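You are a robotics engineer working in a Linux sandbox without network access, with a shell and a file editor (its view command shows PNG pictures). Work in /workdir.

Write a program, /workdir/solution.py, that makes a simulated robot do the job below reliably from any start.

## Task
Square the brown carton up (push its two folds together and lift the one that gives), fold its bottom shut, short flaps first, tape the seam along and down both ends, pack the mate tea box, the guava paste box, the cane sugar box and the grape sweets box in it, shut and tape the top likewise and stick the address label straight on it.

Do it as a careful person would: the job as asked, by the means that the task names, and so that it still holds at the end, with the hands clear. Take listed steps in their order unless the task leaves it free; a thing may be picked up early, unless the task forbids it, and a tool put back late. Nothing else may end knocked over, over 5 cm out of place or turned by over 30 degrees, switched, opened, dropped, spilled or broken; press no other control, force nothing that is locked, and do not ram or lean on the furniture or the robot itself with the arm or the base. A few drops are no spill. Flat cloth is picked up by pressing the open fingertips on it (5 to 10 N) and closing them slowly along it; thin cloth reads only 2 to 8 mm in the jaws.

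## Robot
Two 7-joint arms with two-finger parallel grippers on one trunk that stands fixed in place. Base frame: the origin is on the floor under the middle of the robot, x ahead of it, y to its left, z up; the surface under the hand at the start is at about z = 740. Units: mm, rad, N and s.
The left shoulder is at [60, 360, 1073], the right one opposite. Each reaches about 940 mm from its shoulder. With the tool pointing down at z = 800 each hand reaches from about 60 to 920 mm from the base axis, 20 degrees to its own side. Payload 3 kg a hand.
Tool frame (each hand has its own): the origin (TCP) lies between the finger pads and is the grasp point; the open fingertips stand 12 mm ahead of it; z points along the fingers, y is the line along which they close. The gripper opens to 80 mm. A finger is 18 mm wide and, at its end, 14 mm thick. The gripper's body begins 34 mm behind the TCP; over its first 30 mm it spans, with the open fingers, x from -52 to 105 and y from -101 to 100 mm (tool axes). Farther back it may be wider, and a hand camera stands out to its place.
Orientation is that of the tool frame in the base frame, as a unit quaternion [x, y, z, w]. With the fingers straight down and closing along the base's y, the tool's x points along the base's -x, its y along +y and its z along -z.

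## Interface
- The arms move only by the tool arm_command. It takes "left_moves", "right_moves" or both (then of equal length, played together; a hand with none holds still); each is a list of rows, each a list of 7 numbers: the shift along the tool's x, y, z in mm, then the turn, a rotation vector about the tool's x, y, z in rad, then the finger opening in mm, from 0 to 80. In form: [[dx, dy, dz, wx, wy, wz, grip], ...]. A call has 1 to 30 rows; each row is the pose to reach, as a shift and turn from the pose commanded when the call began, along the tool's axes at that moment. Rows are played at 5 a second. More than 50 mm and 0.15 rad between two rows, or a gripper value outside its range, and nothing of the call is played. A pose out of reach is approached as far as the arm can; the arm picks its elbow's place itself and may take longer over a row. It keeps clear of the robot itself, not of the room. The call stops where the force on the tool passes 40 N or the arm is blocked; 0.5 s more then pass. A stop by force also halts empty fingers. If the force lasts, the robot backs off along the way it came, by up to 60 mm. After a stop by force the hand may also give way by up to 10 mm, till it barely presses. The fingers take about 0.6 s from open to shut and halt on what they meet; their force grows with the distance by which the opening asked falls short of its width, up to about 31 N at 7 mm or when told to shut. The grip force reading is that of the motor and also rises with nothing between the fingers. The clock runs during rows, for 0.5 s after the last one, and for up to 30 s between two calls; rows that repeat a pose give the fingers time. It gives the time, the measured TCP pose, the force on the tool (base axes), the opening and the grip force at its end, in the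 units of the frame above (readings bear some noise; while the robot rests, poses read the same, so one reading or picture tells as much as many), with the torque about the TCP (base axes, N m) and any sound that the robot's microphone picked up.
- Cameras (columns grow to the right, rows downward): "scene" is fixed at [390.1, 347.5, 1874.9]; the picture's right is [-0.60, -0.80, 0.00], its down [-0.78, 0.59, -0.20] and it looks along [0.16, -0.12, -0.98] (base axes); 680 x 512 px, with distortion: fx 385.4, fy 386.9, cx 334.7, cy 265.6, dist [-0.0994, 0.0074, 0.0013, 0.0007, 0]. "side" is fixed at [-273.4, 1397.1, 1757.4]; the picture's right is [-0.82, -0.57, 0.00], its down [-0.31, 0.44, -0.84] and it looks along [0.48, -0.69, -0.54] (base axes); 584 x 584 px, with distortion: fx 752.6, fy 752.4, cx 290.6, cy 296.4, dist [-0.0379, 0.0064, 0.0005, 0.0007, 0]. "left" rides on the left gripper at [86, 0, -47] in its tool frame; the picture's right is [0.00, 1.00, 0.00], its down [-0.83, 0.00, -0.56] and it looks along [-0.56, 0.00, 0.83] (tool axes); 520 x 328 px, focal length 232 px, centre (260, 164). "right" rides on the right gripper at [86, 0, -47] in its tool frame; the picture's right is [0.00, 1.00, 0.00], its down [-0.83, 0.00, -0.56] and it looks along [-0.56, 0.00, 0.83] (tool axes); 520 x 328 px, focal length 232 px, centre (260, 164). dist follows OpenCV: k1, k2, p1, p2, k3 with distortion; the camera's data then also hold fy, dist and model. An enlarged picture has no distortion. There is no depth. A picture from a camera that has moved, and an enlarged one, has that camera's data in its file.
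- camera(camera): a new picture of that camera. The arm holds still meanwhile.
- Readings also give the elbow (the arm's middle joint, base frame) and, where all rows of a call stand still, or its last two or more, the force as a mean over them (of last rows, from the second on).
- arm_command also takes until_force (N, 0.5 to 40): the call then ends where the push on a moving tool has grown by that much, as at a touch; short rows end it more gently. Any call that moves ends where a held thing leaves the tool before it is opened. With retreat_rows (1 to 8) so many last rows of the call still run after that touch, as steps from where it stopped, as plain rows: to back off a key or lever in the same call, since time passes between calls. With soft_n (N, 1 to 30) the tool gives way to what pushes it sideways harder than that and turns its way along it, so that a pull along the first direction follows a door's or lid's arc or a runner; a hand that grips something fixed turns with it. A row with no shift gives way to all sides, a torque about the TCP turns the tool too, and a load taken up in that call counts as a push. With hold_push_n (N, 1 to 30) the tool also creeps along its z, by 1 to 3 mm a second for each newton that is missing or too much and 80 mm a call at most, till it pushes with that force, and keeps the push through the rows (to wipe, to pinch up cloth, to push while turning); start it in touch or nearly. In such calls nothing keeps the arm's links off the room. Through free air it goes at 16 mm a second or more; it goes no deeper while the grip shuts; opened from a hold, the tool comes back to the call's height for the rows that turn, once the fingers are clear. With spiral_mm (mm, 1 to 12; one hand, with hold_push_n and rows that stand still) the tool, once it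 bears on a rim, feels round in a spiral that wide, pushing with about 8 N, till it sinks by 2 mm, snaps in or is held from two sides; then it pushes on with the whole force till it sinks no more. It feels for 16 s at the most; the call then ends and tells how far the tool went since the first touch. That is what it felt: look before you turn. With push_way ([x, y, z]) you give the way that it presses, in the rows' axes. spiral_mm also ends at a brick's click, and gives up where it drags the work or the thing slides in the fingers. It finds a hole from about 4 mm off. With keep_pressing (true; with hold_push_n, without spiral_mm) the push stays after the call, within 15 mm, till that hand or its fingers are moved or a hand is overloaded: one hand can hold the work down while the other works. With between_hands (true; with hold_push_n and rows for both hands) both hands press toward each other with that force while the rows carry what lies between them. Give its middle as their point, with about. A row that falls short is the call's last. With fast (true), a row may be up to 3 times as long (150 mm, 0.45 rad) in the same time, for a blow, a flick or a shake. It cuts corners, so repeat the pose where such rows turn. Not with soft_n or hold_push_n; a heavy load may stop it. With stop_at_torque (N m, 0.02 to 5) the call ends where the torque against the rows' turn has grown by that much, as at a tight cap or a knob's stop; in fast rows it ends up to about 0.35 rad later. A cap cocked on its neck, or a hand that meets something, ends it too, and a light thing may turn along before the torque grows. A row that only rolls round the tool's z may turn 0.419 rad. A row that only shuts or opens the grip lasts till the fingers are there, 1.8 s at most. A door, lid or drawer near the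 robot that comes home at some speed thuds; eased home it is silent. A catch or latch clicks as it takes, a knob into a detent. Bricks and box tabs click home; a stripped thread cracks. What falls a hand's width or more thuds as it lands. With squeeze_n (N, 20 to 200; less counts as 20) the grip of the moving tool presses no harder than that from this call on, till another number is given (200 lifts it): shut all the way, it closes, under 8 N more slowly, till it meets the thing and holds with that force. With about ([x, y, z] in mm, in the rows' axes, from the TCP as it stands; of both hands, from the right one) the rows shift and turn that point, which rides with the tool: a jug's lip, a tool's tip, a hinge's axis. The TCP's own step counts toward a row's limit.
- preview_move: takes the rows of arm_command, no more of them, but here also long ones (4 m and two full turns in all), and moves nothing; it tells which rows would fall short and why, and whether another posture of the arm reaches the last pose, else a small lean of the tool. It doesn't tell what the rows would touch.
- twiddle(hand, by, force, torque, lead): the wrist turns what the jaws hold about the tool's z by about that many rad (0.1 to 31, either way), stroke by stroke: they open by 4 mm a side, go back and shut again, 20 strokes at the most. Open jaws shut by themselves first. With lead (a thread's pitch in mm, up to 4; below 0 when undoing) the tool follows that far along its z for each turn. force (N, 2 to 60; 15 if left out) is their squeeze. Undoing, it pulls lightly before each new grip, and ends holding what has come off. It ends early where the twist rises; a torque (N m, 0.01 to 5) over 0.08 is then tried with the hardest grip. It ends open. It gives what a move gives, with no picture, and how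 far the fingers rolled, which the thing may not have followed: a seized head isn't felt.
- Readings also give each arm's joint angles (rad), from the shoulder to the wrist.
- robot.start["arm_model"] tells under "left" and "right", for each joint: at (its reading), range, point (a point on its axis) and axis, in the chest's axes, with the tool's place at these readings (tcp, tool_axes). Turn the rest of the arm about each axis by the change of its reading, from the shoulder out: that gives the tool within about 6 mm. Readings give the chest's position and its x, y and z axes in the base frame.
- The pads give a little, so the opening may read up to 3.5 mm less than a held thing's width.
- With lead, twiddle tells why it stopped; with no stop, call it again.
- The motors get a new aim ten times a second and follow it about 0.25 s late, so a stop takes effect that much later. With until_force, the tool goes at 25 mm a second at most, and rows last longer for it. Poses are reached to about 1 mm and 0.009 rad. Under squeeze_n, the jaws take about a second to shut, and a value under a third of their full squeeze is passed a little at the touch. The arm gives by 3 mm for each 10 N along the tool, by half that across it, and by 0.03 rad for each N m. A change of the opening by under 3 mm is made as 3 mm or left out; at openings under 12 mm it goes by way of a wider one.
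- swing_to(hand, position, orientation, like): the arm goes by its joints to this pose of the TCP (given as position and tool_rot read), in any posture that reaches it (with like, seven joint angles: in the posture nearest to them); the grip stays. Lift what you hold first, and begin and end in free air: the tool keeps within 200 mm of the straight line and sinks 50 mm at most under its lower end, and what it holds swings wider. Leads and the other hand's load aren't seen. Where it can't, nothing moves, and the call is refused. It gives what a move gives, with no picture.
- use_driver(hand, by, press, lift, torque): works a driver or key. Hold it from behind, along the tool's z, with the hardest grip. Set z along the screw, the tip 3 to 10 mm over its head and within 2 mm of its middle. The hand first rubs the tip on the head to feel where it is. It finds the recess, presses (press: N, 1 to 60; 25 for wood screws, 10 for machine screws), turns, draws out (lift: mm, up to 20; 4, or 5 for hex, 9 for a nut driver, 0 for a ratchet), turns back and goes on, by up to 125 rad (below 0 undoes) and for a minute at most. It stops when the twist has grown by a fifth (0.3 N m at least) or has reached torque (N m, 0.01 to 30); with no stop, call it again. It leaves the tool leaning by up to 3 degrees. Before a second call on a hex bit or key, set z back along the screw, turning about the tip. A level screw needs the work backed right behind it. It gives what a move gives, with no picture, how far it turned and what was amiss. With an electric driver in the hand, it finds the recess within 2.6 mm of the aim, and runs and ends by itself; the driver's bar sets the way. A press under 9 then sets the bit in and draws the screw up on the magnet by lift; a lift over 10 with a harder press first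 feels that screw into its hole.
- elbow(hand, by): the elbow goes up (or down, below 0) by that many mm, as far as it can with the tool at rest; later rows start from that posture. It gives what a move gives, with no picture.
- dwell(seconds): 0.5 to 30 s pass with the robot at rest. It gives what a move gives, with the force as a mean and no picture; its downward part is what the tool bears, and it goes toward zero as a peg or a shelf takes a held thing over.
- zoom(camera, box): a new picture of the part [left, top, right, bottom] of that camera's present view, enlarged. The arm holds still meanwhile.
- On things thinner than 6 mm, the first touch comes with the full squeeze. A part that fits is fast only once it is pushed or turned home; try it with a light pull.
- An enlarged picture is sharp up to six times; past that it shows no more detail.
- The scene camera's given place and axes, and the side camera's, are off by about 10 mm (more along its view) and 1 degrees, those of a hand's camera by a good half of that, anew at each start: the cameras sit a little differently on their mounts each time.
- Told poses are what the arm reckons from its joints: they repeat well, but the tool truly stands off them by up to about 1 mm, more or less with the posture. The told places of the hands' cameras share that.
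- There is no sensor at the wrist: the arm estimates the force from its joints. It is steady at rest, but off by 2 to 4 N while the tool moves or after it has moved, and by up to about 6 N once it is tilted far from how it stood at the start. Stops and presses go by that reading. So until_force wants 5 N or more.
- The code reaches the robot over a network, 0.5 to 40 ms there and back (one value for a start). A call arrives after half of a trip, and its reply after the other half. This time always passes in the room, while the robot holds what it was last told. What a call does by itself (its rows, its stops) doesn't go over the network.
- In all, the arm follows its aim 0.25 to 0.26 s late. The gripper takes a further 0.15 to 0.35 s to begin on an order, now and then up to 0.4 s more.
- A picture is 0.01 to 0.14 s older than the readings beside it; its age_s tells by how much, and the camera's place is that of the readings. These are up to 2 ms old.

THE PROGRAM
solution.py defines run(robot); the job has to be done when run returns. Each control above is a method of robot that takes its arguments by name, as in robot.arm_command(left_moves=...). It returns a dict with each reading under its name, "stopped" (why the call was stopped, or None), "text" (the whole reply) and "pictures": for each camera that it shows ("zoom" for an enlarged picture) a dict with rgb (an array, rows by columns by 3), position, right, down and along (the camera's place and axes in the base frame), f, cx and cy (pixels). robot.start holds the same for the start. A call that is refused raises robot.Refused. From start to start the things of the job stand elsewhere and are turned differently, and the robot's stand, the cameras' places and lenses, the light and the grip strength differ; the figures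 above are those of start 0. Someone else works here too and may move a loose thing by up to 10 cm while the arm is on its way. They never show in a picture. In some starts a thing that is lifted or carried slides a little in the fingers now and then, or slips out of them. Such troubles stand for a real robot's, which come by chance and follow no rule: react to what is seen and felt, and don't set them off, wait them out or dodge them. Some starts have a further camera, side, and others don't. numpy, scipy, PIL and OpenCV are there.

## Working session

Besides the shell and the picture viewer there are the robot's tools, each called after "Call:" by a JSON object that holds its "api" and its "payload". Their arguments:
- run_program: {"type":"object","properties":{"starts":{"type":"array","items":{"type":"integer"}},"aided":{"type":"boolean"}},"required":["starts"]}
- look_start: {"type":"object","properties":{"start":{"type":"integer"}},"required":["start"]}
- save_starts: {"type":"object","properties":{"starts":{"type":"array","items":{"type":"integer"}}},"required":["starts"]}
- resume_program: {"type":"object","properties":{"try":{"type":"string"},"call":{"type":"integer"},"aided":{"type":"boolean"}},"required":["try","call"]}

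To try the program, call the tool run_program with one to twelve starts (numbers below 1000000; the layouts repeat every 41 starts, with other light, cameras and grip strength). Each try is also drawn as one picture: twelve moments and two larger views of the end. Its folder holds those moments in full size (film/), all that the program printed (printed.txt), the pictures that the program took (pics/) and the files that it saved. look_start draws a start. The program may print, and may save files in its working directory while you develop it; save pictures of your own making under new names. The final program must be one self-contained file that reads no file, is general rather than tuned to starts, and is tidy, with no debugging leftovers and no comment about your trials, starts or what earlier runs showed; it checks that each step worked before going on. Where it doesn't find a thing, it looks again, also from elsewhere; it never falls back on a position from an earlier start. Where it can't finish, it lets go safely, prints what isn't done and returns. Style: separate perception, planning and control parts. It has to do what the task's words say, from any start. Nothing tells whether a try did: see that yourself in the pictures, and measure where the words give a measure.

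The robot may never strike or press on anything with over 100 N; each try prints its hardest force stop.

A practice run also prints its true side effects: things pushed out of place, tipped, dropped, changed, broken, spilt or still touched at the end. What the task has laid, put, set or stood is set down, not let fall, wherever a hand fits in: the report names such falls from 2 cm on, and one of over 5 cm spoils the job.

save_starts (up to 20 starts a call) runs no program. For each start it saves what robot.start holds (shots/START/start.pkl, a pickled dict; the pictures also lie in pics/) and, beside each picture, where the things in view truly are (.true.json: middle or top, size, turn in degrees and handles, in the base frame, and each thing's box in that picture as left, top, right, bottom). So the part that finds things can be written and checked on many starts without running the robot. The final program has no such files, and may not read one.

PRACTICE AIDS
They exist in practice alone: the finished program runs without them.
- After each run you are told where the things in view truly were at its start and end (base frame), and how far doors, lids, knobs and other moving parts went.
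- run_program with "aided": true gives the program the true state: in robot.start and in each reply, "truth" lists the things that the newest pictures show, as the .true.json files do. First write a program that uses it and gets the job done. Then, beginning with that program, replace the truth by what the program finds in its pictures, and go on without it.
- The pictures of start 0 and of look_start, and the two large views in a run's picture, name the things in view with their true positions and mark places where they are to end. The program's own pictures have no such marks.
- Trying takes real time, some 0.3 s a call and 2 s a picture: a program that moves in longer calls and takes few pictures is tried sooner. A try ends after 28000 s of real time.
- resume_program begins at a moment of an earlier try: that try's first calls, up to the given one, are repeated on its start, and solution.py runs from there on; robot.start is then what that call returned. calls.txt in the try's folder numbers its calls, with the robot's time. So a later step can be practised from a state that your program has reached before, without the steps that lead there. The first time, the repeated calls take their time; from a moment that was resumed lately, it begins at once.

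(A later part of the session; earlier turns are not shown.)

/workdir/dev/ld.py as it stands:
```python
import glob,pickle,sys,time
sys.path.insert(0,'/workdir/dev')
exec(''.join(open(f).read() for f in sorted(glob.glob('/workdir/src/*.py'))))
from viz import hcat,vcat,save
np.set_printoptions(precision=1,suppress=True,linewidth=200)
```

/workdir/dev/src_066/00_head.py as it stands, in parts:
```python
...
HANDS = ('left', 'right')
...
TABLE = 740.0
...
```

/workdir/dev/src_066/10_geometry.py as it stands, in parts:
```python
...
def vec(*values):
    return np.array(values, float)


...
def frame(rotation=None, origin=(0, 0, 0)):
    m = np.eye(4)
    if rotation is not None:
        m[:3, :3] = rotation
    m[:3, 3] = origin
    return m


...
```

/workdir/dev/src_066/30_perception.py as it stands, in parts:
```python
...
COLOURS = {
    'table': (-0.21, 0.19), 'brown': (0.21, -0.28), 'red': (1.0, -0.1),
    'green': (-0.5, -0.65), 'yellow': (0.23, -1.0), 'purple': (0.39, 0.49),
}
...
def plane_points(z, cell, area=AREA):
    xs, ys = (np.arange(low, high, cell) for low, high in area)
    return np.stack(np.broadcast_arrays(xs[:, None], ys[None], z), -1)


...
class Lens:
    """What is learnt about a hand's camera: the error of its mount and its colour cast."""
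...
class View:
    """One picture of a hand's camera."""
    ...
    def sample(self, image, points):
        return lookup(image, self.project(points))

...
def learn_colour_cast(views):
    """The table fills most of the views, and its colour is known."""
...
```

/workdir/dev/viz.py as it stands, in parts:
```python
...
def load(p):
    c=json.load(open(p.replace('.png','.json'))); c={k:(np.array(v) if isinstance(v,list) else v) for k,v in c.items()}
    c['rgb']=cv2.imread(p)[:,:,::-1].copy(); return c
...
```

```bash
cd /workdir; cat src/50_control.py src/52_mover.py; dev/lg.sh 067_start11/ 0 0 | head -50; ls runs/067_start11 runs/067_start11/pics | head -80
```

```text
# ======================================================================== control

class Arms:
    """Moves the two arms and keeps track of what they were told and what they report."""

    ROWS_PER_SECOND = 5
    ROWS_PER_CALL = 30

    def __init__(self, robot):
        self.robot = robot
        self.readings = robot.start
        self.sounds = []
        self.aim = {hand: self.pose(hand) for hand in HANDS}
        self.opening = {hand: float(np.clip(self.width(hand), 0, 80)) for hand in HANDS}

    def call(self, control, **arguments):
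        reply = getattr(self.robot, control)(**arguments)
        if 'left_position' in reply:
            self.readings = reply
        self.sounds += [line for line in reply['text'].splitlines() if line.startswith('heard')]
        return reply

    def pose(self, hand):
        rotation = Rotation.from_quat(self.readings[hand + '_tool_rot']).as_matrix()
        return frame(rotation, self.readings[hand + '_position'])

    def force(self, hand):
        return np.array(self.readings[hand + '_contact_force'])

    def width(self, hand):
        return self.readings[hand + '_grip_width']

    def strength(self, hand):
        return self.readings[hand + '_grip_force']

    def holds(self, hand, width):
        """Whether the fingers press on something about that wide."""
        return self.strength(hand) > 2.5 and self.opening[hand] < width and abs(self.width(hand) - width) < 8

    def joints(self, hand):
        return np.array(self.readings[hand + '_joint angles'])

    def picture(self, hand):
        """A picture from a hand's camera, with the pose of that hand."""
        return self.call('camera', camera=hand)['pictures'][hand], self.pose(hand)

    def wait(self, seconds):
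        self.call('dwell', seconds=seconds)

    def move(self, paths, speed=150.0, spin=35.0, opening=None, settle=0, knocks=0, **options):
        """Play poses through together; `paths` maps hands to a pose or to equally long lists.

        Returns whether a touch that was asked for has ended the move. After so many `knocks` the move
        goes on at half its speed; any other stop is a setback, and so is a hand that falls short.
        """
        self.opening.update(opening or {})
        rows = self._rows(paths, speed, spin, settle)
        count = len(next(iter(rows.values())))
        for part in np.array_split(np.arange(count), -(-count // self.ROWS_PER_CALL)):
            moves = {hand + '_moves': self._moves(hand, [poses[i] for i in part]) for hand, poses in rows.items()}
            reply = self.call('arm_command', **moves, **options)
            stopped = reply['stopped'] or ''
            short = [hand for hand, poses in rows.items() if self._fell_short(hand, poses[part[-1]], reply)]
            for hand, poses in rows.items():
                self.aim[hand] = self.pose(hand) if stopped or hand in short else poses[part[-1]]
            if stopped and 'until_force' in options and 'left the tool' not in stopped:
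                return True
            if knocks and 'passed its limit' in stopped:
                row = re.search(r'row (\d+)', stopped)
                rest = {hand: poses[part[int(row[1]) - 1 if row else -1]:] for hand, poses in rows.items()}
                return self.move(rest, speed / 2, spin / 2, knocks=knocks - 1, **options)
            if stopped or short:
                raise Setback(stopped or f'the {short[0]} hand fell short of its aim')
        return False

    def work(self, paths, speed=40.0, **options):
        """Move in touch with the carton, where an edge that slips past a finger may give a knock."""
        return self.move(paths, speed, knocks=2, **options)

    def grip(self, openings, settle=3, **options):
        """Move the fingers alone; whether they hold anything is for the caller to check."""
        with suppress(Setback):
            self.work({hand: self.aim[hand] for hand in openings}, opening=openings, settle=settle, **options)

    def grip_gently(self, hand, width):
        """Shut the fingers on a soft thing, only as far as it takes to carry it."""
        self.grip({hand: width + 3}, settle=0, squeeze_n=20)
        self.grip({hand: width - 3})
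        if self.strength(hand) < 5.5:
            self.grip({hand: width - 6})

    def raise_elbow(self, hand):
        self.call('elbow', hand=hand, by=150)

    def resume_aim(self, *hands):
        """A stop shifts the commanded pose by an untold amount; in free air the measured pose gives it back."""
        for hand in hands:
            distance, angle = apart(self.aim[hand], self.pose(hand))
            if distance > 1.8 or angle > 0.8:
                self.aim[hand] = self.pose(hand)

    def can_follow(self, paths):
        """Whether the arms, from their present postures, reach all poses of their paths."""
        for hand, path in paths.items():
            text = self.call('preview_move', **{hand + '_moves': self._moves(hand, path)})['text']
            if 'fall short' in text and 'other arm' not in text:
                return False
        return True

    def swing(self, hand, pose, posture):
        """Go to a pose by the joints, through free air; False if there is no way."""
        try:
            reply = self.call('swing_to', hand=hand, position=pose[:3, 3].tolist(), like=posture.tolist(),
                              orientation=Rotation.from_matrix(pose[:3, :3]).as_quat().tolist())
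        except self.robot.Refused:
            return False
        self.aim[hand] = self.pose(hand) if reply['stopped'] else pose
        if reply['stopped']:
            raise Setback(reply['stopped'])
        return True

    def _rows(self, paths, speed, spin, settle):
        paths = {hand: [path] if isinstance(path, np.ndarray) else list(path) for hand, path in paths.items()}
        per_row = vec(min(speed, 240), min(spin, 41)) / self.ROWS_PER_SECOND
        rows = {hand: [] for hand in paths}
        last = dict(self.aim)
        for goals in zip(*paths.values()):
            goals = dict(zip(paths, goals))
            count = max(1, int(np.ceil(max(np.max(apart(last[hand], goals[hand]) / per_row) for hand in goals))))
            for hand, goal in goals.items():
                rows[hand] += [blend(last[hand], goal, share) for share in np.linspace(0, 1, count + 1)[1:]]
            last = goals
        return {hand: poses + poses[-1:] * settle for hand, poses in rows.items()}

    def _moves(self, hand, poses):
        """The rows for some poses; their rotation vectors grow on past a half turn instead of flipping."""
        rows, turned = [], np.zeros(3)
        for pose in poses:
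            step = inverse(self.aim[hand]) @ pose
            short = rotation_vector(step[:3, :3])
            long = short * (1 - 2 * np.pi / max(np.linalg.norm(short), 1e-9))
            turned = min(short, long, key=lambda way: np.linalg.norm(way - turned)) if short.any() else short
            rows.append([*step[:3, 3].tolist(), *turned.tolist(), float(self.opening[hand])])
        return rows

    def _fell_short(self, hand, goal, reply):
        distance, angle = apart(self.pose(hand), goal)
        if 'out of reach' in reply['text']:
            return distance > 5 or angle > 2
        return distance > 18 or angle > 8


class Mover:
    """Takes the hands from one piece of work to the next, high over the table."""

    CRUISE = 1130.0

    def __init__(self, arms, room):
        self.arms, self.room = arms, room
        start = arms.robot.start
        chest = frame(np.transpose(start['chest axes']), start['chest position'])
        self.models = {hand: Arm(start['arm_model'][hand], chest, SIDE[hand]) for hand in HANDS}
        self.height = self.CRUISE

    def go(self, paths, opening=None):
        """Move through free air: briskly, but gently with the tape gun, which sags in the fingers if jerked."""
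        arms = self.arms
        if any(arms.holds(hand, GUN_HANDLE_WIDTH) for hand in paths):
            arms.move(paths, 90, 28, settle=1)
        elif opening or any(max(apart(arms.aim[hand], pose)) > 1 for hand in paths for pose in paths[hand]):
            arms.move(paths, 240, 41, opening, settle=1)

    def aloft(self, hand, pose, joints):
        """The way up to cruising height and the posture there; it bends toward the shoulder if the arm runs out."""
        model = self.models[hand]
        rise = max(self.height + 60 * abs(pose[2, 1]) - pose[2, 3], 0)
        inward = unit((model.points[0] - pose[:3, 3]) * (1, 1, 0))
        for straight, drawn in itertools.product((0.5, 0.3, 0.15), range(0, 240, 30)):
            way = [raised(pose, straight * rise), shifted(pose, rise * Z + drawn * inward)]
            track = model.follow([pose] + way, joints)
            if (track is not None and track[:, 3].min() > min(0.6, joints[3] - 0.2)
                    and track[-1, 3] > min(0.75, joints[3] - 0.05)):
                return way, track[-1]
        return [raised(pose, 50), raised(pose, 100)], joints

    def rise(self, *hands):
        self.go({hand: self.aloft(hand, self.arms.aim[hand], self.arms.joints(hand))[0] for hand in hands})
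        self.arms.resume_aim(*hands)

    def travel(self, paths, opening=None, more=()):
        """Bring hands to the first poses of their paths, in postures that can follow those paths."""
        self.rise(*paths)
        highs, descents = {}, {}
        for hand, path in paths.items():
            model = self.models[hand]
            comfort, track = model.best_track(path, self.room, more)
            if track is None:
                raise Setback(f"the work is out of the {hand} arm's reach")
            (via, high), posture = self.aloft(hand, path[0], track[0])
            if not self.leads_to(hand, [high], [via] + path, comfort - 0.15, more):
                self.swing(hand, high, posture)
            highs[hand], descents[hand] = [high], [via, path[0]]
        self.go(highs, opening)
        self.go(descents)

    def leads_to(self, hand, way, path, comfort, more):
        """Whether an arm, as it stands, can go a way and then follow a path with that much comfort."""
        model, joints = self.models[hand], self.arms.joints(hand)
        across = model.follow([self.arms.aim[hand]] + way, joints)
        return (model.comfort(across, self.room) > min(0.2, comfort, model.comfort(joints[None], self.room) - 0.05)
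                and model.comfort(model.follow(way[-1:] + path, across[-1]), self.room, more) > comfort
                and self.arms.can_follow({hand: way + path}))

    def bring(self, hand, name, in_hand, path, more):
        """Carry a thing to the first pose of a path, no higher than need be."""
        model, start = self.models[hand], self.arms.aim[hand]
        points = np.vstack([carry(in_hand, outline(own_shape(name))), hand_points([np.eye(4)], 50)])
        comfort, track = model.best_track(path, self.room, more)
        for rise in range(0, 330, 30) if track is not None else ():
            height = min(start[2, 3], path[0][2, 3]) + rise
            way = model.arc([raised(pose, max(height - pose[2, 3], 0)) for pose in (start, path[0])],
                            [self.arms.joints(hand), track[0]])
            if way:
                swept = np.vstack([carry(pose, points) for pose in densified(way, 20, 8)])
                if (self.room.clearance(swept, [name], more) > 15 and swept[:, 2].min() > TABLE + 3
                        and self.leads_to(hand, way, path, min(comfort - 0.15, 0.1), more)):
                    return self.go({hand: way + path[:1]})
        return self.travel({hand: path}, more=more)

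    def retreat(self, hand, path):
        """Go back to the start of a path from wherever on it the hand is."""
        nearest = np.argmin([sum(apart(self.arms.aim[hand], pose)) for pose in path])
        self.arms.work({hand: path[nearest::-1]})

    def part(self):
        """Draw the hands apart."""
        aim = self.arms.aim
        line = 35 * unit((aim['left'] - aim['right'])[:3, 3] * (1, 1, 0))
        self.arms.work({hand: shifted(aim[hand], SIDE[hand] * line) for hand in HANDS})

    def swing(self, hand, pose, posture):
        """Change an arm's posture; the other hand makes way if it is free and there is no way past it."""
        other = HANDS[hand == 'left']
        if self.arms.swing(hand, pose, posture):
            return
        aside = self.arms.aim[other]
        if aside[2, 3] > self.CRUISE - 10 and SIDE[other] * aside[1, 3] < 450:
            self.arms.move({other: frame(aside[:3, :3], (520, 500 * SIDE[other], aside[2, 3]))}, speed=240)
        if not self.arms.swing(hand, pose, posture):
            raise Setback(f'the {hand} arm finds no way to its work')

    def park(self, *hands):
        self.travel({hand: [frame(pointing_down(90 * SIDE[hand]), (440, 570 * SIDE[hand], self.height))]
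                     for hand in hands})


== 0 finding the things (after call 0)
#1 1s rise/call2 L[526 373 1130] F[-0.7 -0.4 0.3] w80 R[566 -28 1130] F[-1.3 1.2 1.4] w80 | C[575 123 742] y-64 t0 w2 
#2 3s survey/call2 L[540 340 1130] F[-0.2 0.1 0.9] w80 R[540 -339 1130] F[-2.2 1.5 0.9] w80 | C[575 123 742] y-64 t0 w2 
#5 6s survey/call2 L[600 400 1130] F[-1. 0.4 -0.1] w80 R[600 -400 1130] F[-2.8 -0.7 3.] w80 | C[575 123 742] y-64 t0 w2 
#8 9s survey/call2 L[640 300 1130] F[0.4 1.1 -0.2] w80 R[640 -300 1130] F[-1.5 -0.4 1.6] w80 | C[575 123 742] y-64 t0 w2 
#11 12s survey/call2 L[600 320 1130] F[-0.4 -0.2 0.3] w80 R[600 -320 1130] F[-0.8 -0.8 1.7] w80 | C[575 123 742] y-64 t0 w2 
#14 13s survey/call2 L[580 201 1130] F[-0.2 0.1 1.2] w80 R[580 -200 1130] F[-0.6 -0.5 2.] w80 | C[575 123 742] y-64 t0 w2 
 carton [599.5 27.1 4.9] skew -88.0 [0 0 0 0] sup 0.06/373 moved [-0.5 27.1 4.9] err[18.1 -21.2 -0.2] -21.1 | C[575 123 742] y-64 t0 w2 
 carton [608.7 55.5 26.] skew -88.0 [0 0 0 0] sup 0.56/3536 moved [0.7 -0.5 2.] err[0.9 -0.1 -0.2] -0.0 | C[575 123 742] y-64 t0 w2 
 carton [608.7 55.5 26.] skew -88.0 [0 0 0 0] sup 0.56/3531 moved [0. -0.1 -0.] err[0.9 -0.1 -0.2] -0.0 | C[575 123 742] y-64 t0 w2 
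 locate other [499.4 345.7 -4.6] score 0.42 sup 0.89/747 mate tea box err[0.4 0.7] 0.4
 locate other [735.6 -205. 122.8] score 0.52 sup 0.23/235 red tape gun err[155.6 29.] 36.8
#18 preview right hand would fall short: row 1 (row 1: the arm would meet the other arm; short by 22.0 mm and 0.0 rad; no clear posture reaches the last pose from here; it does with the tool turned by [0.0, -0.262, 0.017] rad abou
#19 21s travel/call2 L[620 440 1130] F[-0.4 -0.6 0.7] w80 R[620 60 1130] F[-1. -0.3 2.4] w80 | C[575 123 742] y-64 t0 w2 
 locate other [571.6 -234.2 -2.2] score 0.78 sup 0.40/43 red tape gun err[-8.4 -0.2] 1.8
#24 22s travel/call2 L[680 350 1160] F[-0.8 -0.1 0.2] w80 R[680 -30 1160] F[-1. -0.4 1.7] w80 | C[575 123 742] y-64 t0 w2 
 locate other [569.8 -235.1 -6.] score 0.80 sup 0.48/110 red tape gun err[-10.2 -1.1] -2.0
 locate other [642.8 339.2 86.7] score 0.77 sup 0.91/678 cane sugar box err[-0.2 0.2] 0.7
 locate other [655.7 474.7 169.7] score 0.39 sup 0.95/691 grape sweets box err[-0.3 0.7] 0.7
 locate red [582.8 -233.9 354.9] score 0.55 sup 0.35/350 red tape gun err[2.8 0.1] -1.1
#27 preview left hand would fall short: row 1, 2, 3 (row 1: the arm would meet the other arm; short by 170.0 mm and 0.0 rad; no clear posture reaches the last pose from here)
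#29 26s travel/call2 L[620 -60 1130] F[-0.4 0.6 0.8] w80 R[620 -440 1130] F[-1.8 0.8 1.] w80 | C[575 123 742] y-64 t0 w2 
 locate red [580.7 -233.2 356.3] score 0.53 sup 0.50/114 red tape gun err[0.7 0.8] 0.3
 SETBACK the work is out of the left arm's reach
#32 28s stand_back/call2 L[620 -60 1170] F[-1.5 -0.1 0.8] w80 | C[575 123 742] y-64 t0 w2 
#33 30s stand_back/call2 R[619 -440 1170] F[0.1 -0.6 0.6] w80 | C[575 123 742] y-64 t0 w2 
#35 preview right hand would fall short: row 1, 2, 3 (row 1: the arm would meet the other arm; short by 119.0 mm and 0.0 rad; no clear posture reaches the last pose from here; it does with the tool turned by [0.262, 0.0, 0.0] rad 
#36 32s travel/call2 L[588 245 1130] F[-0.1 -0.5 0.7] w80 R[589 -134 1130] F[-0.8 0.7 1.6] w80 | C[575 123 742] y-64 t0 w2 
 carton [607.6 55.7 26.4] skew -88.0 [0 0 0 0] sup 0.42/883 moved [-1.1 0.3 0.4] err[-0.7 -0.1 -0.2] 0.4 | C[575 123 742] y-64 t0 w2 
 carton [607.5 55.7 26.4] skew -88.0 [0 0 0 0] sup 0.43/879 moved [-0.5 3.7 0.5] err[-0.8 -0.1 -0.2] 0.4 | C[575 123 742] y-64 t0 w2 
#41 34s travel/call2 L[648 156 1160] F[-0.1 -0.1 0.2] w80 R[648 -225 1160] F[-1.6 0.7 1.7] w80 | C[575 123 742] y-64 t0 w2 
 carton [608. 56. 26.1] skew -88.0 [0 0 0 0] sup 0.48/1822 moved [-0.8 0.5 0.2] err[-0.1 0.2 -0.2] 0.1 | C[575 123 742] y-64 t0 w2 
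 carton [608.2 55.8 26.] skew -88.0 [0 0 0 0] sup 0.48/1831 moved [0.2 3.8 0.1] err[0.3 0.2 -0.2] 0.0 | C[575 123 742] y-64 t0 w2 
#46 36s travel/call2 L[528 336 1190] F[0.3 -1.8 0.7] w80 R[528 -44 1190] F[-2.3 0. 1.2] w80 | C[575 123 742] y-64 t0 w2 
 carton [608.1 55.7 26.1] skew -88.0 [0 0 0 0] sup 0.44/2455 moved [-0.6 0.2 0.1] err[0.2 0. -0.2] 0.1 | C[575 123 742] y-64 t0 w2 
 carton [608.1 55.7 26.1] skew -88.0 [0 0 0 0] sup 0.44/2442 moved [0.1 -0.3 0.1] err[0.1 0. -0.2] 0.1 | C[575 123 742] y-64 t0 w2 
#49 38s stand_back/call2 L[528 335 1230] F[0.1 0.5 0.8] w80 | C[575 123 742] y-64 t0 w2 
#50 40s stand_back/call2 R[528 -44 1230] F[-0.7 -0.4 -0.9] w80 | C[575 123 742] y-64 t0 w2 
#53 41s travel/call2 L[589 246 1130] F[-0.7 -1.1 0.9] w80 R[588 -135 1130] F[-0.6 0.2 1.] w80 | C[575 123 742] y-64 t0 w2 
 carton [608.6 55.3 26.1] skew -88.0 [0 0 0 0] sup 0.48/958 moved [-0.1 -0.1 0.2] err[0.6 -0.4 -0.2] 0.1 | C[575 123 742] y-64 t0 w2 
 carton [608.7 55.3 26.1] skew -88.0 [0 0 0 0] sup 0.48/972 moved [0.7 3.3 0.1] err[0.7 -0.4 -0.2] 0.1 | C[575 123 742] y-64 t0 w2 
#58 43s travel/call2 L[648 156 1160] F[-0.9 1. 1.3] w80 R[648 -225 1160] F[-1. 0. 1.8] w80 | C[575 123 742] y-64 t0 w2 
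 carton [608.6 55.8 25.9] skew -88.0 [0 0 0 0] sup 0.47/1776 moved [-0.1 0.3 -0.] err[0.9 0.2 -0.2] -0.1 | C[575 123 742] y-64 t0 w2 
 carton [608.7 55.7 25.9] skew -88.0 [0 0 0 0] sup 0.49/1885 moved [0.7 -0.3 -0.1] err[1. 0.1 -0.2] -0.1 | C[575 123 742] y-64 t0 w2 
#63 45s travel/call2 L[528 336 1190] F[-1.1 -0.5 1.3] w80 R[529 -44 1190] F[0.2 1.5 1.4] w80 | C[575 123 742] y-64 t0 w2 
 carton [608.5 55.6 25.9] skew -88.0 [0 0 0 0] sup 0.44/2461 moved [-0.2 0.2 -0.] err[0.7 0. -0.2] -0.1 | C[575 123 742] y-64 t0 w2 
 carton [608.5 55.6 26.] skew -88.0 [0 0 0 0] sup 0.44/2457 moved [0.5 -0.4 0.] err[0.7 0. -0.2] -0.0 | C[575 123 742] y-64 t0 w2 
#66 47s stand_back/call2 L[528 336 1229] F[0. 0.6 0.4] w80 | C[575 123 742] y-64 t0 w2 
#67 49s stand_back/call2 R[528 -45 1230] F[-1. 0.1 2.3] w80 | C[575 123 742] y-64 t0 w2 
#70 51s travel/call2 L[588 246 1130] F[0.4 -0.5 0.6] w80 R[588 -134 1130] F[-0.7 0.2 1.3] w80 | C[575 123 742] y-64 t0 w2 
runs/067_start11:
calls.txt
film
film.png
fits.pkl
log.txt
pics
printed.txt
solution.py
states.pkl
v016_carton.jpg
v021_other.jpg
v026_other.jpg
v031_red.jpg
v038_carton.jpg
v043_carton.jpg
v048_carton.jpg
v055_carton.jpg
v060_carton.jpg
v065_carton.jpg
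v072_carton.jpg
v077_carton.jpg
v082_carton.jpg
v089_carton.jpg
v094_carton.jpg
v099_carton.jpg
v106_carton.jpg
v111_carton.jpg
v116_carton.jpg
v123_carton.jpg
v128_carton.jpg
v133_carton.jpg
v140_carton.jpg
v145_carton.jpg
v160_carton.jpg
v165_red.jpg

runs/067_start11/pics:
000_left.json
000_left.png
000_right.json
000_right.png
000_scene.json
000_scene.png
000_side.json
000_side.png
003_left.json
003_left.png
004_right.json
004_right.png
007_left.json
007_left.png
008_right.json
008_right.png
010_left.json
010_left.png
011_right.json
011_right.png
014_left.json
014_left.png
015_right.json
015_right.png
017_left.json
017_left.png
018_right.json
018_right.png
023_left.json
023_left.png
024_right.json
024_right.png
028_left.json
028_left.png
029_right.json
029_right.png
034_left.json
034_left.png
035_right.json
035_right.png
042_left.json
042_left.png
```

```bash
cd /workdir; cat dev/mont.py dev/viz.py; P=runs/067_start11/pics; python3 dev/mont.py 2 0 1.3 $P/007_left.png $P/008_right.png $P/017_left.png $P/018_right.png
```

```text
import sys
from PIL import Image, ImageDraw
def mont(files,out,cols=2,rot=0,scale=1.0):
    ims=[Image.open(f).convert('RGB') for f in files]
    if rot: ims=[i.rotate(rot,expand=True) for i in ims]
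    if scale!=1: ims=[i.resize((int(i.width*scale),int(i.height*scale)),Image.LANCZOS) for i in ims]
    w=max(i.width for i in ims);h=max(i.height for i in ims)
    rows=(len(ims)+cols-1)//cols
    M=Image.new('RGB',(w*cols,h*rows))
    for k,i in enumerate(ims):
        ImageDraw.Draw(i).text((3,3),files[k].split('/')[-1],fill=(255,255,0))
        M.paste(i,((k%cols)*w,(k//cols)*h))
    M.save(out)
if __name__=='__main__':
    mont(sys.argv[4:],'/workdir/dev/m.png',int(sys.argv[1]),int(sys.argv[2]),float(sys.argv[3]))
import json,numpy as np,cv2
def load(p):
    c=json.load(open(p.replace('.png','.json'))); c={k:(np.array(v) if isinstance(v,list) else v) for k,v in c.items()}
    c['rgb']=cv2.imread(p)[:,:,::-1].copy(); return c
def project(c,P):
    d=np.asarray(P,float)-c['position']; z=d@c['along']; x=d@c['right']/z; y=d@c['down']/z
    if 'dist' in c:
        k1,k2,p1,p2,k3=c['dist']; r=x*x+y*y; g=1+k1*r+k2*r*r+k3*r**3
        x,y=x*g+2*p1*x*y+p2*(r+2*x*x),y*g+p1*(r+2*y*y)+2*p2*x*y
    return np.stack([c['cx']+c['f']*x,c['cy']+c.get('fy',c['f'])*y],-1)
def ortho(c,z,x0,x1,y0,y1,k=4,grid=10):
    xs=np.arange(x1,x0,-1/k); ys=np.arange(y1,y0,-1/k)
    Y,X=np.meshgrid(ys,xs); uv=project(c,np.stack([X,Y,np.full_like(X,z)],-1)).astype(np.float32)-.5
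    im=cv2.remap(c['rgb'],uv[...,0],uv[...,1],cv2.INTER_CUBIC)
    if grid:
        o=im.copy()
        for x in range(int(np.ceil(x0/grid))*grid,x1,grid):
            cv2.line(o,(0,int((x1-x)*k)),(im.shape[1],int((x1-x)*k)),(255,255,0),1)
        for y in range(int(np.ceil(y0/grid))*grid,y1,grid):
            cv2.line(o,(int((y1-y)*k),0),(int((y1-y)*k),im.shape[0]),(255,255,0),1)
        im=cv2.addWeighted(im,.75,o,.25,0)
        for x in range(int(np.ceil(x0/grid))*grid,x1,grid): cv2.putText(im,str(x),(0,int((x1-x)*k)),0,.35,(255,255,0))
        for y in range(int(np.ceil(y0/grid))*grid,y1,grid): cv2.putText(im,str(y),(int((y1-y)*k),10),0,.35,(255,255,0))
    return im
def save(im,p='/workdir/dev/m.png'): cv2.imwrite(p,np.ascontiguousarray(im[:,:,::-1]))
def hcat(ims):
    h=max(i.shape[0] for i in ims); return np.hstack([np.pad(i,((0,h-i.shape[0]),(0,2),(0,0))) for i in ims])
def vcat(ims):
    w=max(i.shape[1] for i in ims); return np.vstack([np.pad(i,((0,2),(0,w-i.shape[1]),(0,0))) for i in ims])
```

View /workdir/dev/m.png

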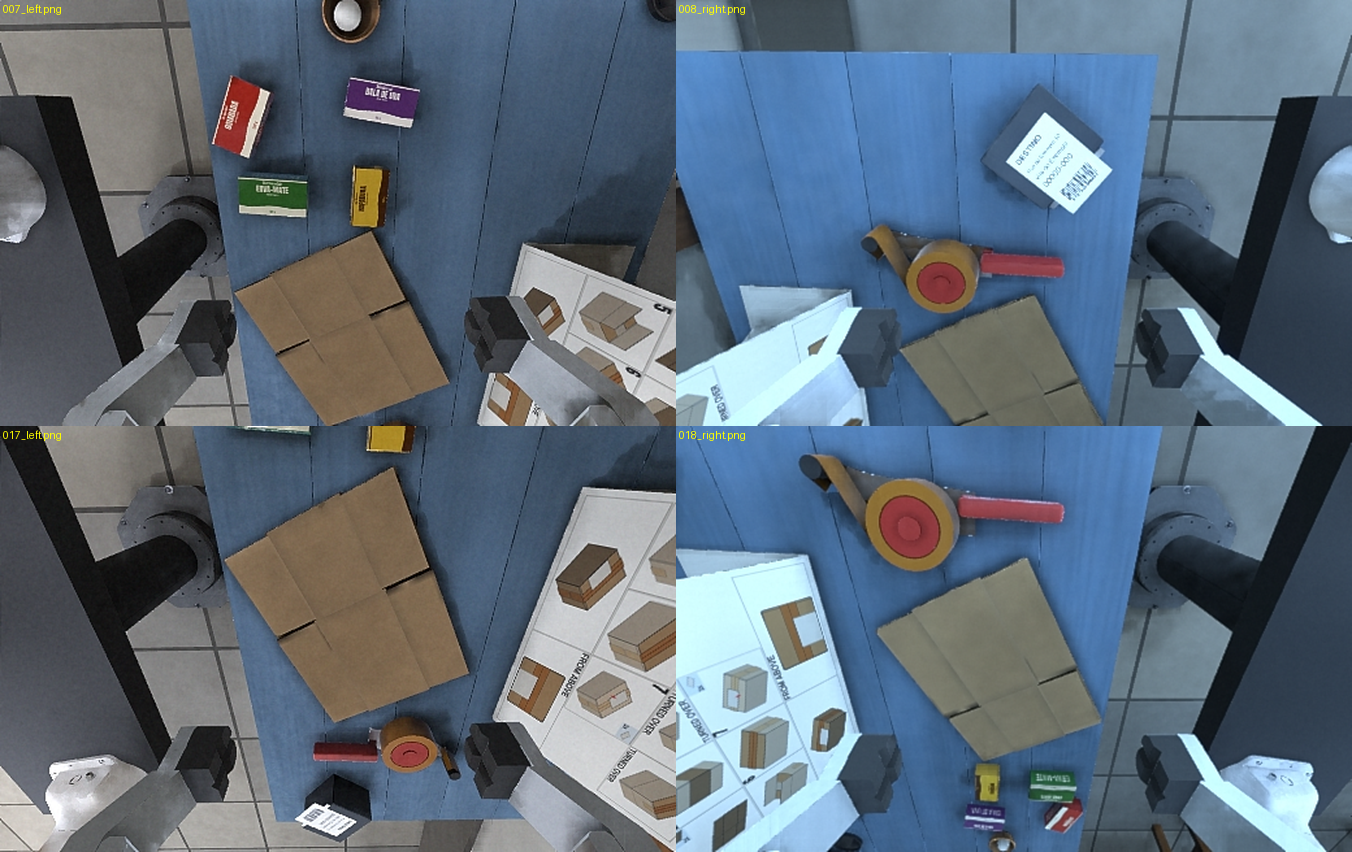

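```bash
cd /workdir; cat > dev/t30.py <<'E'
exec(open('/workdir/dev/ld.py').read())
import json,os,viz
def view_of(p,lens):
    c=viz.load(p); h='left' if 'left' in p else 'right'
    cam=frame(np.c_[c['right'],c['down'],c['along']],c['position'])
    mount=frame(np.c_[[0,1,0],[-.83,0,-.56],[-.56,0,.83]],(86,0,-47))
    return View(c,cam@np.linalg.inv(mount),80,lens)
def survey_views(run):
    L={h:Lens() for h in HANDS}; out=[]
    for h in HANDS:
        fs=[f for f in sorted(glob.glob(run+'/pics/*_%s.png'%h)) if '000_' not in f][:5]
        out+=[view_of(f,L[h]) for f in fs]
    return out,L
if __name__=='__main__':
  for run in sorted(glob.glob('runs/06[0-7]_*')):
    vs,L=survey_views(run)
    if len(vs)<10: continue
    s=''
    for h in HANDS:
        v=[x for x in vs if x.lens is L[h]]
        learn_colour_cast(v)
        P=plane_points(TABLE,10,vec((450,800),(-550,550)))
        ch=np.concatenate([x.sample(x.chroma,P)[x.sample(x.clear,P)>.99] for x in v])
        H,a,b=np.histogram2d(*ch.T,bins=100,range=[[-1,1],[-1,1]]); H=cv2.GaussianBlur(H,(0,0),2)
        i,j=np.unravel_index(H.argmax(),H.shape); m=vec(a[i],b[j])+.01
        s+=' %s cast %s mode %s'%(h[0],np.round(L[h].cast*100),np.round((m-COLOURS['table'])*100))
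    print(run,s)
E
python3 dev/t30.py
```

```text
runs/060_start1  l cast [ 1. -4.] mode [ 42. -50.] r cast [10. -8.] mode [10. -8.]
runs/060_start13  l cast [ 2. -1.] mode [ 2. -0.] r cast [ 1. -1.] mode [ 2. -2.]
runs/060_start2  l cast [-1.  2.] mode [0. 2.] r cast [2. 1.] mode [ 2. -0.]
runs/060_start26  l cast [ 7. -8.] mode [ 48. -54.] r cast [ 2. -5.] mode [ 2. -4.]
runs/060_start27  l cast [ 3. -5.] mode [ 4. -6.] r cast [ 6. -5.] mode [ 6. -6.]
runs/060_start36  l cast [-2.  3.] mode [-2.  2.] r cast [-2.  5.] mode [-2.  4.]
runs/060_start6  l cast [-6. -0.] mode [ 36. -48.] r cast [-4. -0.] mode [ 20. -24.]
runs/060_start7  l cast [ 2. -5.] mode [ 2. -6.] r cast [ 1. -4.] mode [ 2. -4.]
runs/062_start1  l cast [ 1. -4.] mode [ 42. -50.] r cast [10. -8.] mode [10. -8.]
runs/062_start13  l cast [ 2. -1.] mode [ 2. -0.] r cast [ 1. -1.] mode [ 2. -2.]
runs/062_start2  l cast [-1.  2.] mode [0. 2.] r cast [2. 1.] mode [ 2. -0.]
runs/062_start26  l cast [ 7. -8.] mode [ 48. -54.] r cast [ 2. -5.] mode [ 2. -4.]
runs/062_start6  l cast [-6. -0.] mode [ 36. -48.] r cast [-4. -0.] mode [ 20. -24.]
runs/062_start7  l cast [ 2. -5.] mode [ 2. -6.] r cast [ 1. -4.] mode [ 2. -4.]
runs/063_start10  l cast [-8. -3.] mode [-8. -4.] r cast [-6.  3.] mode [-6.  2.]
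runs/063_start13  l cast [ 2. -1.] mode [ 2. -0.] r cast [ 1. -1.] mode [ 2. -2.]
runs/063_start2  l cast [-1.  2.] mode [0. 2.] r cast [2. 1.] mode [ 2. -0.]
runs/063_start26  l cast [ 7. -8.] mode [ 48. -54.] r cast [ 2. -5.] mode [ 2. -4.]
runs/063_start27  l cast [ 3. -5.] mode [ 4. -6.] r cast [ 6. -5.] mode [ 6. -6.]
runs/063_start36  l cast [-2.  3.] mode [-2.  2.] r cast [-2.  5.] mode [-2.  4.]
runs/063_start6  l cast [-6. -0.] mode [ 36. -48.] r cast [-4. -0.] mode [ 20. -24.]
runs/063_start7  l cast [ 2. -5.] mode [ 2. -6.] r cast [ 1. -4.] mode [ 2. -4.]
runs/066_start15  l cast [-1. -3.] mode [ 0. -4.] r cast [-4.  2.] mode [-4.  2.]
runs/066_start2  l cast [-1.  2.] mode [0. 2.] r cast [2. 1.] mode [ 2. -0.]
runs/066_start20  l cast [-1. -2.] mode [ 0. -2.] r cast [ 6. -7.] mode [ 6. -6.]
runs/066_start3  l cast [-1.  2.] mode [ 40. -44.] r cast [-2.  2.] mode [-2.  2.]
runs/066_start6  l cast [-6. -0.] mode [ 36. -48.] r cast [-4. -0.] mode [ 20. -24.]
runs/066_start7  l cast [ 2. -5.] mode [ 2. -6.] r cast [ 1. -4.] mode [ 2. -4.]
runs/067_start11  l cast [-2.  3.] mode [-2.  2.] r cast [ 2. -7.] mode [-22.  16.]
runs/067_start12  l cast [ 2. -2.] mode [ 2. -2.] r cast [-7.  2.] mode [-6.  2.]
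runs/067_start14  l cast [1. 2.] mode [ 44. -46.] r cast [-2.  4.] mode [-2.  4.]
runs/067_start15  l cast [-1. -3.] mode [ 0. -4.] r cast [-4.  2.] mode [-4.  2.]
runs/067_start16  l cast [-6.  1.] mode [-4. -0.] r cast [-4. -0.] mode [-4. -0.]
runs/067_start2  l cast [-1.  2.] mode [0. 2.] r cast [2. 1.] mode [ 2. -0.]
runs/067_start4  l cast [ 3. -1.] mode [ 44. -48.] r cast [-1.  3.] mode [0. 2.]
runs/067_start5  l cast [ 0. -1.] mode [ 42. -48.] r cast [ 4. -4.] mode [ 46. -52.]
runs/067_start8  l cast [-4.  1.] mode [-4. -0.] r cast [-4.  0.] mode [-4. -0.]
runs/067_start9  l cast [-2.  2.] mode [-2.  2.] r cast [ 4. -3.] mode [ 4. -2.]
```

Call:
{"api": "save_starts", "payload": {"starts": [100,101,102,103,104,105,106,107,108,109,110,111,112,113,114,115,116,117,118,119]}}

```text
shots/100: start.pkl, pics/000_scene.true.json, pics/000_right.true.json, pics/000_left.true.json, pics/000_side.true.json
shots/101: start.pkl, pics/000_scene.true.json, pics/000_right.true.json, pics/000_left.true.json, pics/000_side.true.json
shots/102: start.pkl, pics/000_scene.true.json, pics/000_right.true.json, pics/000_left.true.json, pics/000_side.true.json
shots/103: start.pkl, pics/000_scene.true.json, pics/000_right.true.json, pics/000_left.true.json, pics/000_side.true.json
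shots/104: start.pkl, pics/000_scene.true.json, pics/000_right.true.json, pics/000_left.true.json, pics/000_side.true.json
shots/105: start.pkl, pics/000_scene.true.json, pics/000_right.true.json, pics/000_left.true.json, pics/000_side.true.json
shots/106: start.pkl, pics/000_scene.true.json, pics/000_right.true.json, pics/000_left.true.json, pics/000_side.true.json
shots/107: start.pkl, pics/000_scene.true.json, pics/000_right.true.json, pics/000_left.true.json, pics/000_side.true.json
shots/108: start.pkl, pics/000_scene.true.json, pics/000_right.true.json, pics/000_left.true.json, pics/000_side.true.json
shots/109: start.pkl, pics/000_scene.true.json, pics/000_right.true.json, pics/000_left.true.json, pics/000_side.true.json
shots/110: start.pkl, pics/000_scene.true.json, pics/000_right.true.json, pics/000_left.true.json, pics/000_side.true.json
shots/111: start.pkl, pics/000_scene.true.json, pics/000_right.true.json, pics/000_left.true.json, pics/000_side.true.json
shots/112: start.pkl, pics/000_scene.true.json, pics/000_right.true.json, pics/000_left.true.json, pics/000_side.true.json
shots/113: start.pkl, pics/000_scene.true.json, pics/000_right.true.json, pics/000_left.true.json, pics/000_side.true.json
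shots/114: start.pkl, pics/000_scene.true.json, pics/000_right.true.json, pics/000_left.true.json, pics/000_side.true.json
shots/115: start.pkl, pics/000_scene.true.json, pics/000_right.true.json, pics/000_left.true.json, pics/000_side.true.json
shots/116: start.pkl, pics/000_scene.true.json, pics/000_right.true.json, pics/000_left.true.json, pics/000_side.true.json
shots/117: start.pkl, pics/000_scene.true.json, pics/000_right.true.json, pics/000_left.true.json, pics/000_side.true.json
shots/118: start.pkl, pics/000_scene.true.json, pics/000_right.true.json, pics/000_left.true.json, pics/000_side.true.json
shots/119: start.pkl, pics/000_scene.true.json, pics/000_right.true.json, pics/000_left.true.json, pics/000_side.true.json
```

```bash
cd /workdir; cat > dev/t31.py <<'E'
exec(open('/workdir/dev/t30.py').read().split("if __name__")[0])
rows=[]
for d in sorted(glob.glob('shots/*'),key=lambda s:int(s.split('/')[1])):
    s=''; 
    for h in HANDS:
        v=view_of(d+'/pics/000_%s.png'%h,Lens())
        P=plane_points(TABLE,5,vec((450,800),(-550,550)))
        ok=v.sample(v.clear,P)>.99
        ch=v.sample(v.chroma,P)[ok]; br=v.sample(v.brightness,P)[ok]
        b=ch@vec(-1,1)
        t=np.median(ch[b>np.percentile(b,85)],0)
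        for _ in range(5): 
            m=np.linalg.norm(ch-t,axis=1)<.12; t=np.median(ch[m],0)
        g=v.rgb[...,1]
        noise=np.median(np.abs(cv2.Laplacian(g,cv2.CV_32F)))
        rows.append((int(d.split('/')[1]),h[0],*(t-COLOURS['table']),np.exp(np.median(br[m]))-6,m.mean(),noise,np.mean(v.rgb.max(-1)>=254)))
import pickle; pickle.dump(rows,open('dev/casts.pkl','wb'))
A=np.array([r[2:] for r in rows])
np.set_printoptions(precision=2)
for q in (0,5,25,50,75,95,100): print(q,np.percentile(A,q,axis=0))
for r in rows:
    if np.hypot(r[2],r[3])>.14 or r[4]<70 or r[4]>150 or r[6]>9: print(r[:2],np.array(r[2:]))
E
python3 dev/t31.py
```

```text
0 [-0.22 -0.1  51.93  0.22  2.    0.  ]
5 [-0.05 -0.08 71.54  0.3   2.    0.  ]
25 [-0.01 -0.05 79.31  0.38  3.    0.  ]
50 [ 0.01 -0.03 86.68  0.43  4.    0.  ]
75 [ 0.03  0.   96.87  0.49  5.    0.  ]
95 [  0.07   0.03 108.52   0.57   6.     0.03]
100 [  0.11   0.16 119.2    0.6    7.     0.09]
(4, 'l') [ 0.04 -0.02 63.45  0.35  2.    0.  ]
(11, 'r') [-0.22  0.16 97.86  0.49  3.    0.03]
(12, 'l') [ 0.02 -0.03 68.41  0.38  5.    0.  ]
(26, 'l') [ 0.08 -0.09 61.77  0.23  2.    0.  ]
(36, 'l') [-0.02  0.03 51.93  0.44  4.    0.  ]
(119, 'l') [ 0.01 -0.05 69.61  0.53  3.    0.  ]
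```

Call:
{"api": "save_starts", "payload": {"starts": [120,121,122,123,124,125,126,127,128,129,130,131,132,133,134,135,136,137,138,139]}}

```text
shots/120: start.pkl, pics/000_scene.true.json, pics/000_right.true.json, pics/000_left.true.json, pics/000_side.true.json
shots/121: start.pkl, pics/000_scene.true.json, pics/000_right.true.json, pics/000_left.true.json, pics/000_side.true.json
shots/122: start.pkl, pics/000_scene.true.json, pics/000_right.true.json, pics/000_left.true.json, pics/000_side.true.json
shots/123: start.pkl, pics/000_scene.true.json, pics/000_right.true.json, pics/000_left.true.json, pics/000_side.true.json
shots/124: start.pkl, pics/000_scene.true.json, pics/000_right.true.json, pics/000_left.true.json, pics/000_side.true.json
shots/125: start.pkl, pics/000_scene.true.json, pics/000_right.true.json, pics/000_left.true.json, pics/000_side.true.json
shots/126: start.pkl, pics/000_scene.true.json, pics/000_right.true.json, pics/000_left.true.json, pics/000_side.true.json
shots/127: start.pkl, pics/000_scene.true.json, pics/000_right.true.json, pics/000_left.true.json, pics/000_side.true.json
shots/128: start.pkl, pics/000_scene.true.json, pics/000_right.true.json, pics/000_left.true.json, pics/000_side.true.json
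shots/129: start.pkl, pics/000_scene.true.json, pics/000_right.true.json, pics/000_left.true.json, pics/000_side.true.json
shots/130: start.pkl, pics/000_scene.true.json, pics/000_right.true.json, pics/000_left.true.json, pics/000_side.true.json
shots/131: start.pkl, pics/000_scene.true.json, pics/000_right.true.json, pics/000_left.true.json, pics/000_side.true.json
shots/132: start.pkl, pics/000_scene.true.json, pics/000_right.true.json, pics/000_left.true.json, pics/000_side.true.json
shots/133: start.pkl, pics/000_scene.true.json, pics/000_right.true.json, pics/000_left.true.json, pics/000_side.true.json
shots/134: start.pkl, pics/000_scene.true.json, pics/000_right.true.json, pics/000_left.true.json, pics/000_side.true.json
shots/135: start.pkl, pics/000_scene.true.json, pics/000_right.true.json, pics/000_left.true.json, pics/000_side.true.json
shots/136: start.pkl, pics/000_scene.true.json, pics/000_right.true.json, pics/000_left.true.json, pics/000_side.true.json
shots/137: start.pkl, pics/000_scene.true.json, pics/000_right.true.json, pics/000_left.true.json, pics/000_side.true.json
shots/138: start.pkl, pics/000_scene.true.json, pics/000_right.true.json, pics/000_left.true.json, pics/000_side.true.json
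shots/139: start.pkl, pics/000_scene.true.json, pics/000_right.true.json, pics/000_left.true.json, pics/000_side.true.json
```

Call:
{"api": "save_starts", "payload": {"starts": [140,141,142,143,144,145,146,147,148,149,150,151,152,153,154,155,156,157,158,159]}}

```text
shots/140: start.pkl, pics/000_scene.true.json, pics/000_right.true.json, pics/000_left.true.json, pics/000_side.true.json
shots/141: start.pkl, pics/000_scene.true.json, pics/000_right.true.json, pics/000_left.true.json, pics/000_side.true.json
shots/142: start.pkl, pics/000_scene.true.json, pics/000_right.true.json, pics/000_left.true.json, pics/000_side.true.json
shots/143: start.pkl, pics/000_scene.true.json, pics/000_right.true.json, pics/000_left.true.json, pics/000_side.true.json
shots/144: start.pkl, pics/000_scene.true.json, pics/000_right.true.json, pics/000_left.true.json, pics/000_side.true.json
shots/145: start.pkl, pics/000_scene.true.json, pics/000_right.true.json, pics/000_left.true.json, pics/000_side.true.json
shots/146: start.pkl, pics/000_scene.true.json, pics/000_right.true.json, pics/000_left.true.json, pics/000_side.true.json
shots/147: start.pkl, pics/000_scene.true.json, pics/000_right.true.json, pics/000_left.true.json, pics/000_side.true.json
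shots/148: start.pkl, pics/000_scene.true.json, pics/000_right.true.json, pics/000_left.true.json, pics/000_side.true.json
shots/149: start.pkl, pics/000_scene.true.json, pics/000_right.true.json, pics/000_left.true.json, pics/000_side.true.json
shots/150: start.pkl, pics/000_scene.true.json, pics/000_right.true.json, pics/000_left.true.json, pics/000_side.true.json
shots/151: start.pkl, pics/000_scene.true.json, pics/000_right.true.json, pics/000_left.true.json, pics/000_side.true.json
shots/152: start.pkl, pics/000_scene.true.json, pics/000_right.true.json, pics/000_left.true.json, pics/000_side.true.json
shots/153: start.pkl, pics/000_scene.true.json, pics/000_right.true.json, pics/000_left.true.json, pics/000_side.true.json
shots/154: start.pkl, pics/000_scene.true.json, pics/000_right.true.json, pics/000_left.true.json, pics/000_side.true.json
shots/155: start.pkl, pics/000_scene.true.json, pics/000_right.true.json, pics/000_left.true.json, pics/000_side.true.json
shots/156: start.pkl, pics/000_scene.true.json, pics/000_right.true.json, pics/000_left.true.json, pics/000_side.true.json
shots/157: start.pkl, pics/000_scene.true.json, pics/000_right.true.json, pics/000_left.true.json, pics/000_side.true.json
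shots/158: start.pkl, pics/000_scene.true.json, pics/000_right.true.json, pics/000_left.true.json, pics/000_side.true.json
shots/159: start.pkl, pics/000_scene.true.json, pics/000_right.true.json, pics/000_left.true.json, pics/000_side.true.json
```

```bash
cd /workdir; python3 dev/t31.py
```

```text
0 [-0.22 -0.11 51.93  0.21  2.    0.  ]
5 [-0.05 -0.09 70.2   0.3   2.    0.  ]
25 [-0.01 -0.05 79.04  0.37  3.    0.  ]
50 [ 0.01 -0.03 86.19  0.43  4.    0.  ]
75 [ 0.04 -0.   95.76  0.48  5.    0.  ]
95 [  0.07   0.03 108.12   0.57   6.     0.02]
100 [  0.11   0.16 119.2    0.65   7.     0.09]
(4, 'l') [ 0.04 -0.02 63.45  0.35  2.    0.  ]
(11, 'r') [-0.22  0.16 97.86  0.49  3.    0.03]
(12, 'l') [ 0.02 -0.03 68.41  0.38  5.    0.  ]
(26, 'l') [ 0.08 -0.09 61.77  0.23  2.    0.  ]
(36, 'l') [-0.02  0.03 51.93  0.44  4.    0.  ]
(119, 'l') [ 0.01 -0.05 69.61  0.53  3.    0.  ]
(126, 'l') [ 0.04 -0.09 65.77  0.31  5.    0.  ]
(127, 'l') [ 0.04 -0.07 67.18  0.38  4.    0.  ]
(142, 'l') [ 0.03 -0.02 63.15  0.47  6.    0.  ]
(155, 'l') [-0.01 -0.02 64.97  0.26  5.    0.  ]
(156, 'l') [ 0.03  0.04 57.83  0.47  3.    0.  ]
(157, 'l') [ 0.02 -0.04 64.66  0.46  3.    0.  ]
```

```bash
cd /workdir; cat dev/e1.py; for r in runs/06[0-7]_*; do awk -v r=$r '/^== /{st=$0} /INJECT/{inj=1} /left the tool/ && !/SETBACK/{if(!inj){print r, substr(st,1,28), substr($0,1,75); show=1}; inj=0} /MOVED/&&show{print "      ",$0; show=0} /^== /&&show{show=0}' $r/log.txt; done | sed 's/  */ /g' | cut -c1-170
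```

```text
# ---- experiment: let boxes go at random moments of their way
class I: rng = None; count = {}; plan = None
_call2 = Arms.call
def call2(s, control, **a):
    if control == 'arm_command' and 'left_moves' in a and I.plan is not None:
        rows = a['left_moves']; names = [f.name for f in traceback.extract_stack()]
        if 'put_in' in names and ('bring' in names or 'reach_down' in names):
            P = [s.aim['left'] @ frame(Rotation.from_rotvec(r[3:6]).as_matrix(), r[:3]) for r in rows]
            c = D.job.carton.frame[:2, 3]
            for k, p in enumerate(P):
                if np.linalg.norm(p[:2, 3] - c) < I.plan:
                    a['left_moves'] = rows[:k] + [r[:6] + [r[6] + 14] for r in rows[k:k + 3]]; a.pop('until_force', None)
                    log('   INJECT at', p[:3, 3], 'r %.0f' % I.plan); I.plan = None
                    r = dict(_call2(s, control, **a)); r['stopped'] = 'the held thing left the tool'; return r
    return _call2(s, control, **a)
Arms.call = call2
_put_in = Job.put_in
def put_in(s, name, grasp, first):
    if I.rng is None: I.rng = np.random.default_rng(int(s.carton.frame[0, 3] * 10))
    n = I.count[name] = I.count.get(name, 0) + 1
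    I.plan = I.rng.uniform(20, 230) if n == 1 and I.rng.random() < .6 else None
    return _put_in(s, name, grasp, first)
Job.put_in = put_in
_ts = Job.take_stock
def ts(s):
    _ts(s)
    log('   STOCK', [(k[:4], np.round(carry(inverse(s.carton.ground), D.truth[k]['centre'])).astype(int).tolist(), round(wrap(D.truth[k]['yaw'] - yaw_of(s.carton.ground), 180)), D.truth[k].get('tilt')) for k in BOXES if k in s.lifted and k in D.truth])
Job.take_stock = ts
runs/060_start26 == 4 taping the bottom (afte #130 178s travel/rise R[ 725 -189 1212] F[ 0. 0.7 -0.6] w0 | C[576 56 87
runs/060_start36 == 9 packing the guava paste #280 427s travel/rise L[461 432 821] F[-1.2 2. -2.6] w35 | C[651 46 802]
runs/062_start2 == 4 taping the bottom (afte #207 320s tape/take_gun R[ 630 -396 806] F[-2.3 -0.8 -0.9] w0 | C[504 18 
runs/062_start7 == 9 packing the mate tea bo #412 658s pack/take_box L[547 170 820] F[-0.8 0.6 0.4] w42 | C[651 -93 80
runs/063_start7 == 11 packing the cane sugar #337 530s put_in/bring L[730 161 822] F[0.4 0.2 0.3] w25 q[-0.1 0.7 0.3 
runs/063_start7 == 12 packing the grape swee #390 608s pack/take_box L[683 277 813] F[-0.4 0.8 1.2] w32 | C[649 -91 80
runs/066_start2 == 4 taping the bottom (afte #164 240s put_gun_back/bring R[ 615 -328 1256] F[-1.6 4.7 -0.2] w0 q[ 0.2 
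runs/066_start3 == 10 packing the guava past #295 464s put_in/bring L[ 645 182 1012] F[ 1.7 0.7 -0.6] w51 q[ 0.1 0.3 
runs/066_start7 == 9 packing the mate tea bo #243 393s put_in/bring L[ 595 146 1007] F[-0.4 0.3 0.4] w52 q[ 0.4 0.1 
runs/066_start7 == 9 packing the mate tea bo #270 420s pack/take_box L[576 135 816] F[ 0.4 -0.4 0. ] w53 | C[651 -94 80
runs/066_start7 == 10 packing the guava past #333 504s pack/take_box L[542 276 810] F[-0.5 1. -0.1] w51 | C[648 -94 80
runs/066_start7 == 12 packing the grape swee #421 629s pack/take_box L[683 278 810] F[-0.1 0.7 -0.6] w47 | C[647 -93 80
runs/067_start12 == 9 packing the mate tea bo #249 392s take_box/call2 L[631 452 820] F[ 1.3 -0.7 0.4] w53 | C[654 13 8
runs/067_start16 == 4 taping the bottom (afte #136 183s take_gun/call2 R[ 640 -341 821] F[ 0.1 -0.4 -0.3] w0 | C[501 19
```

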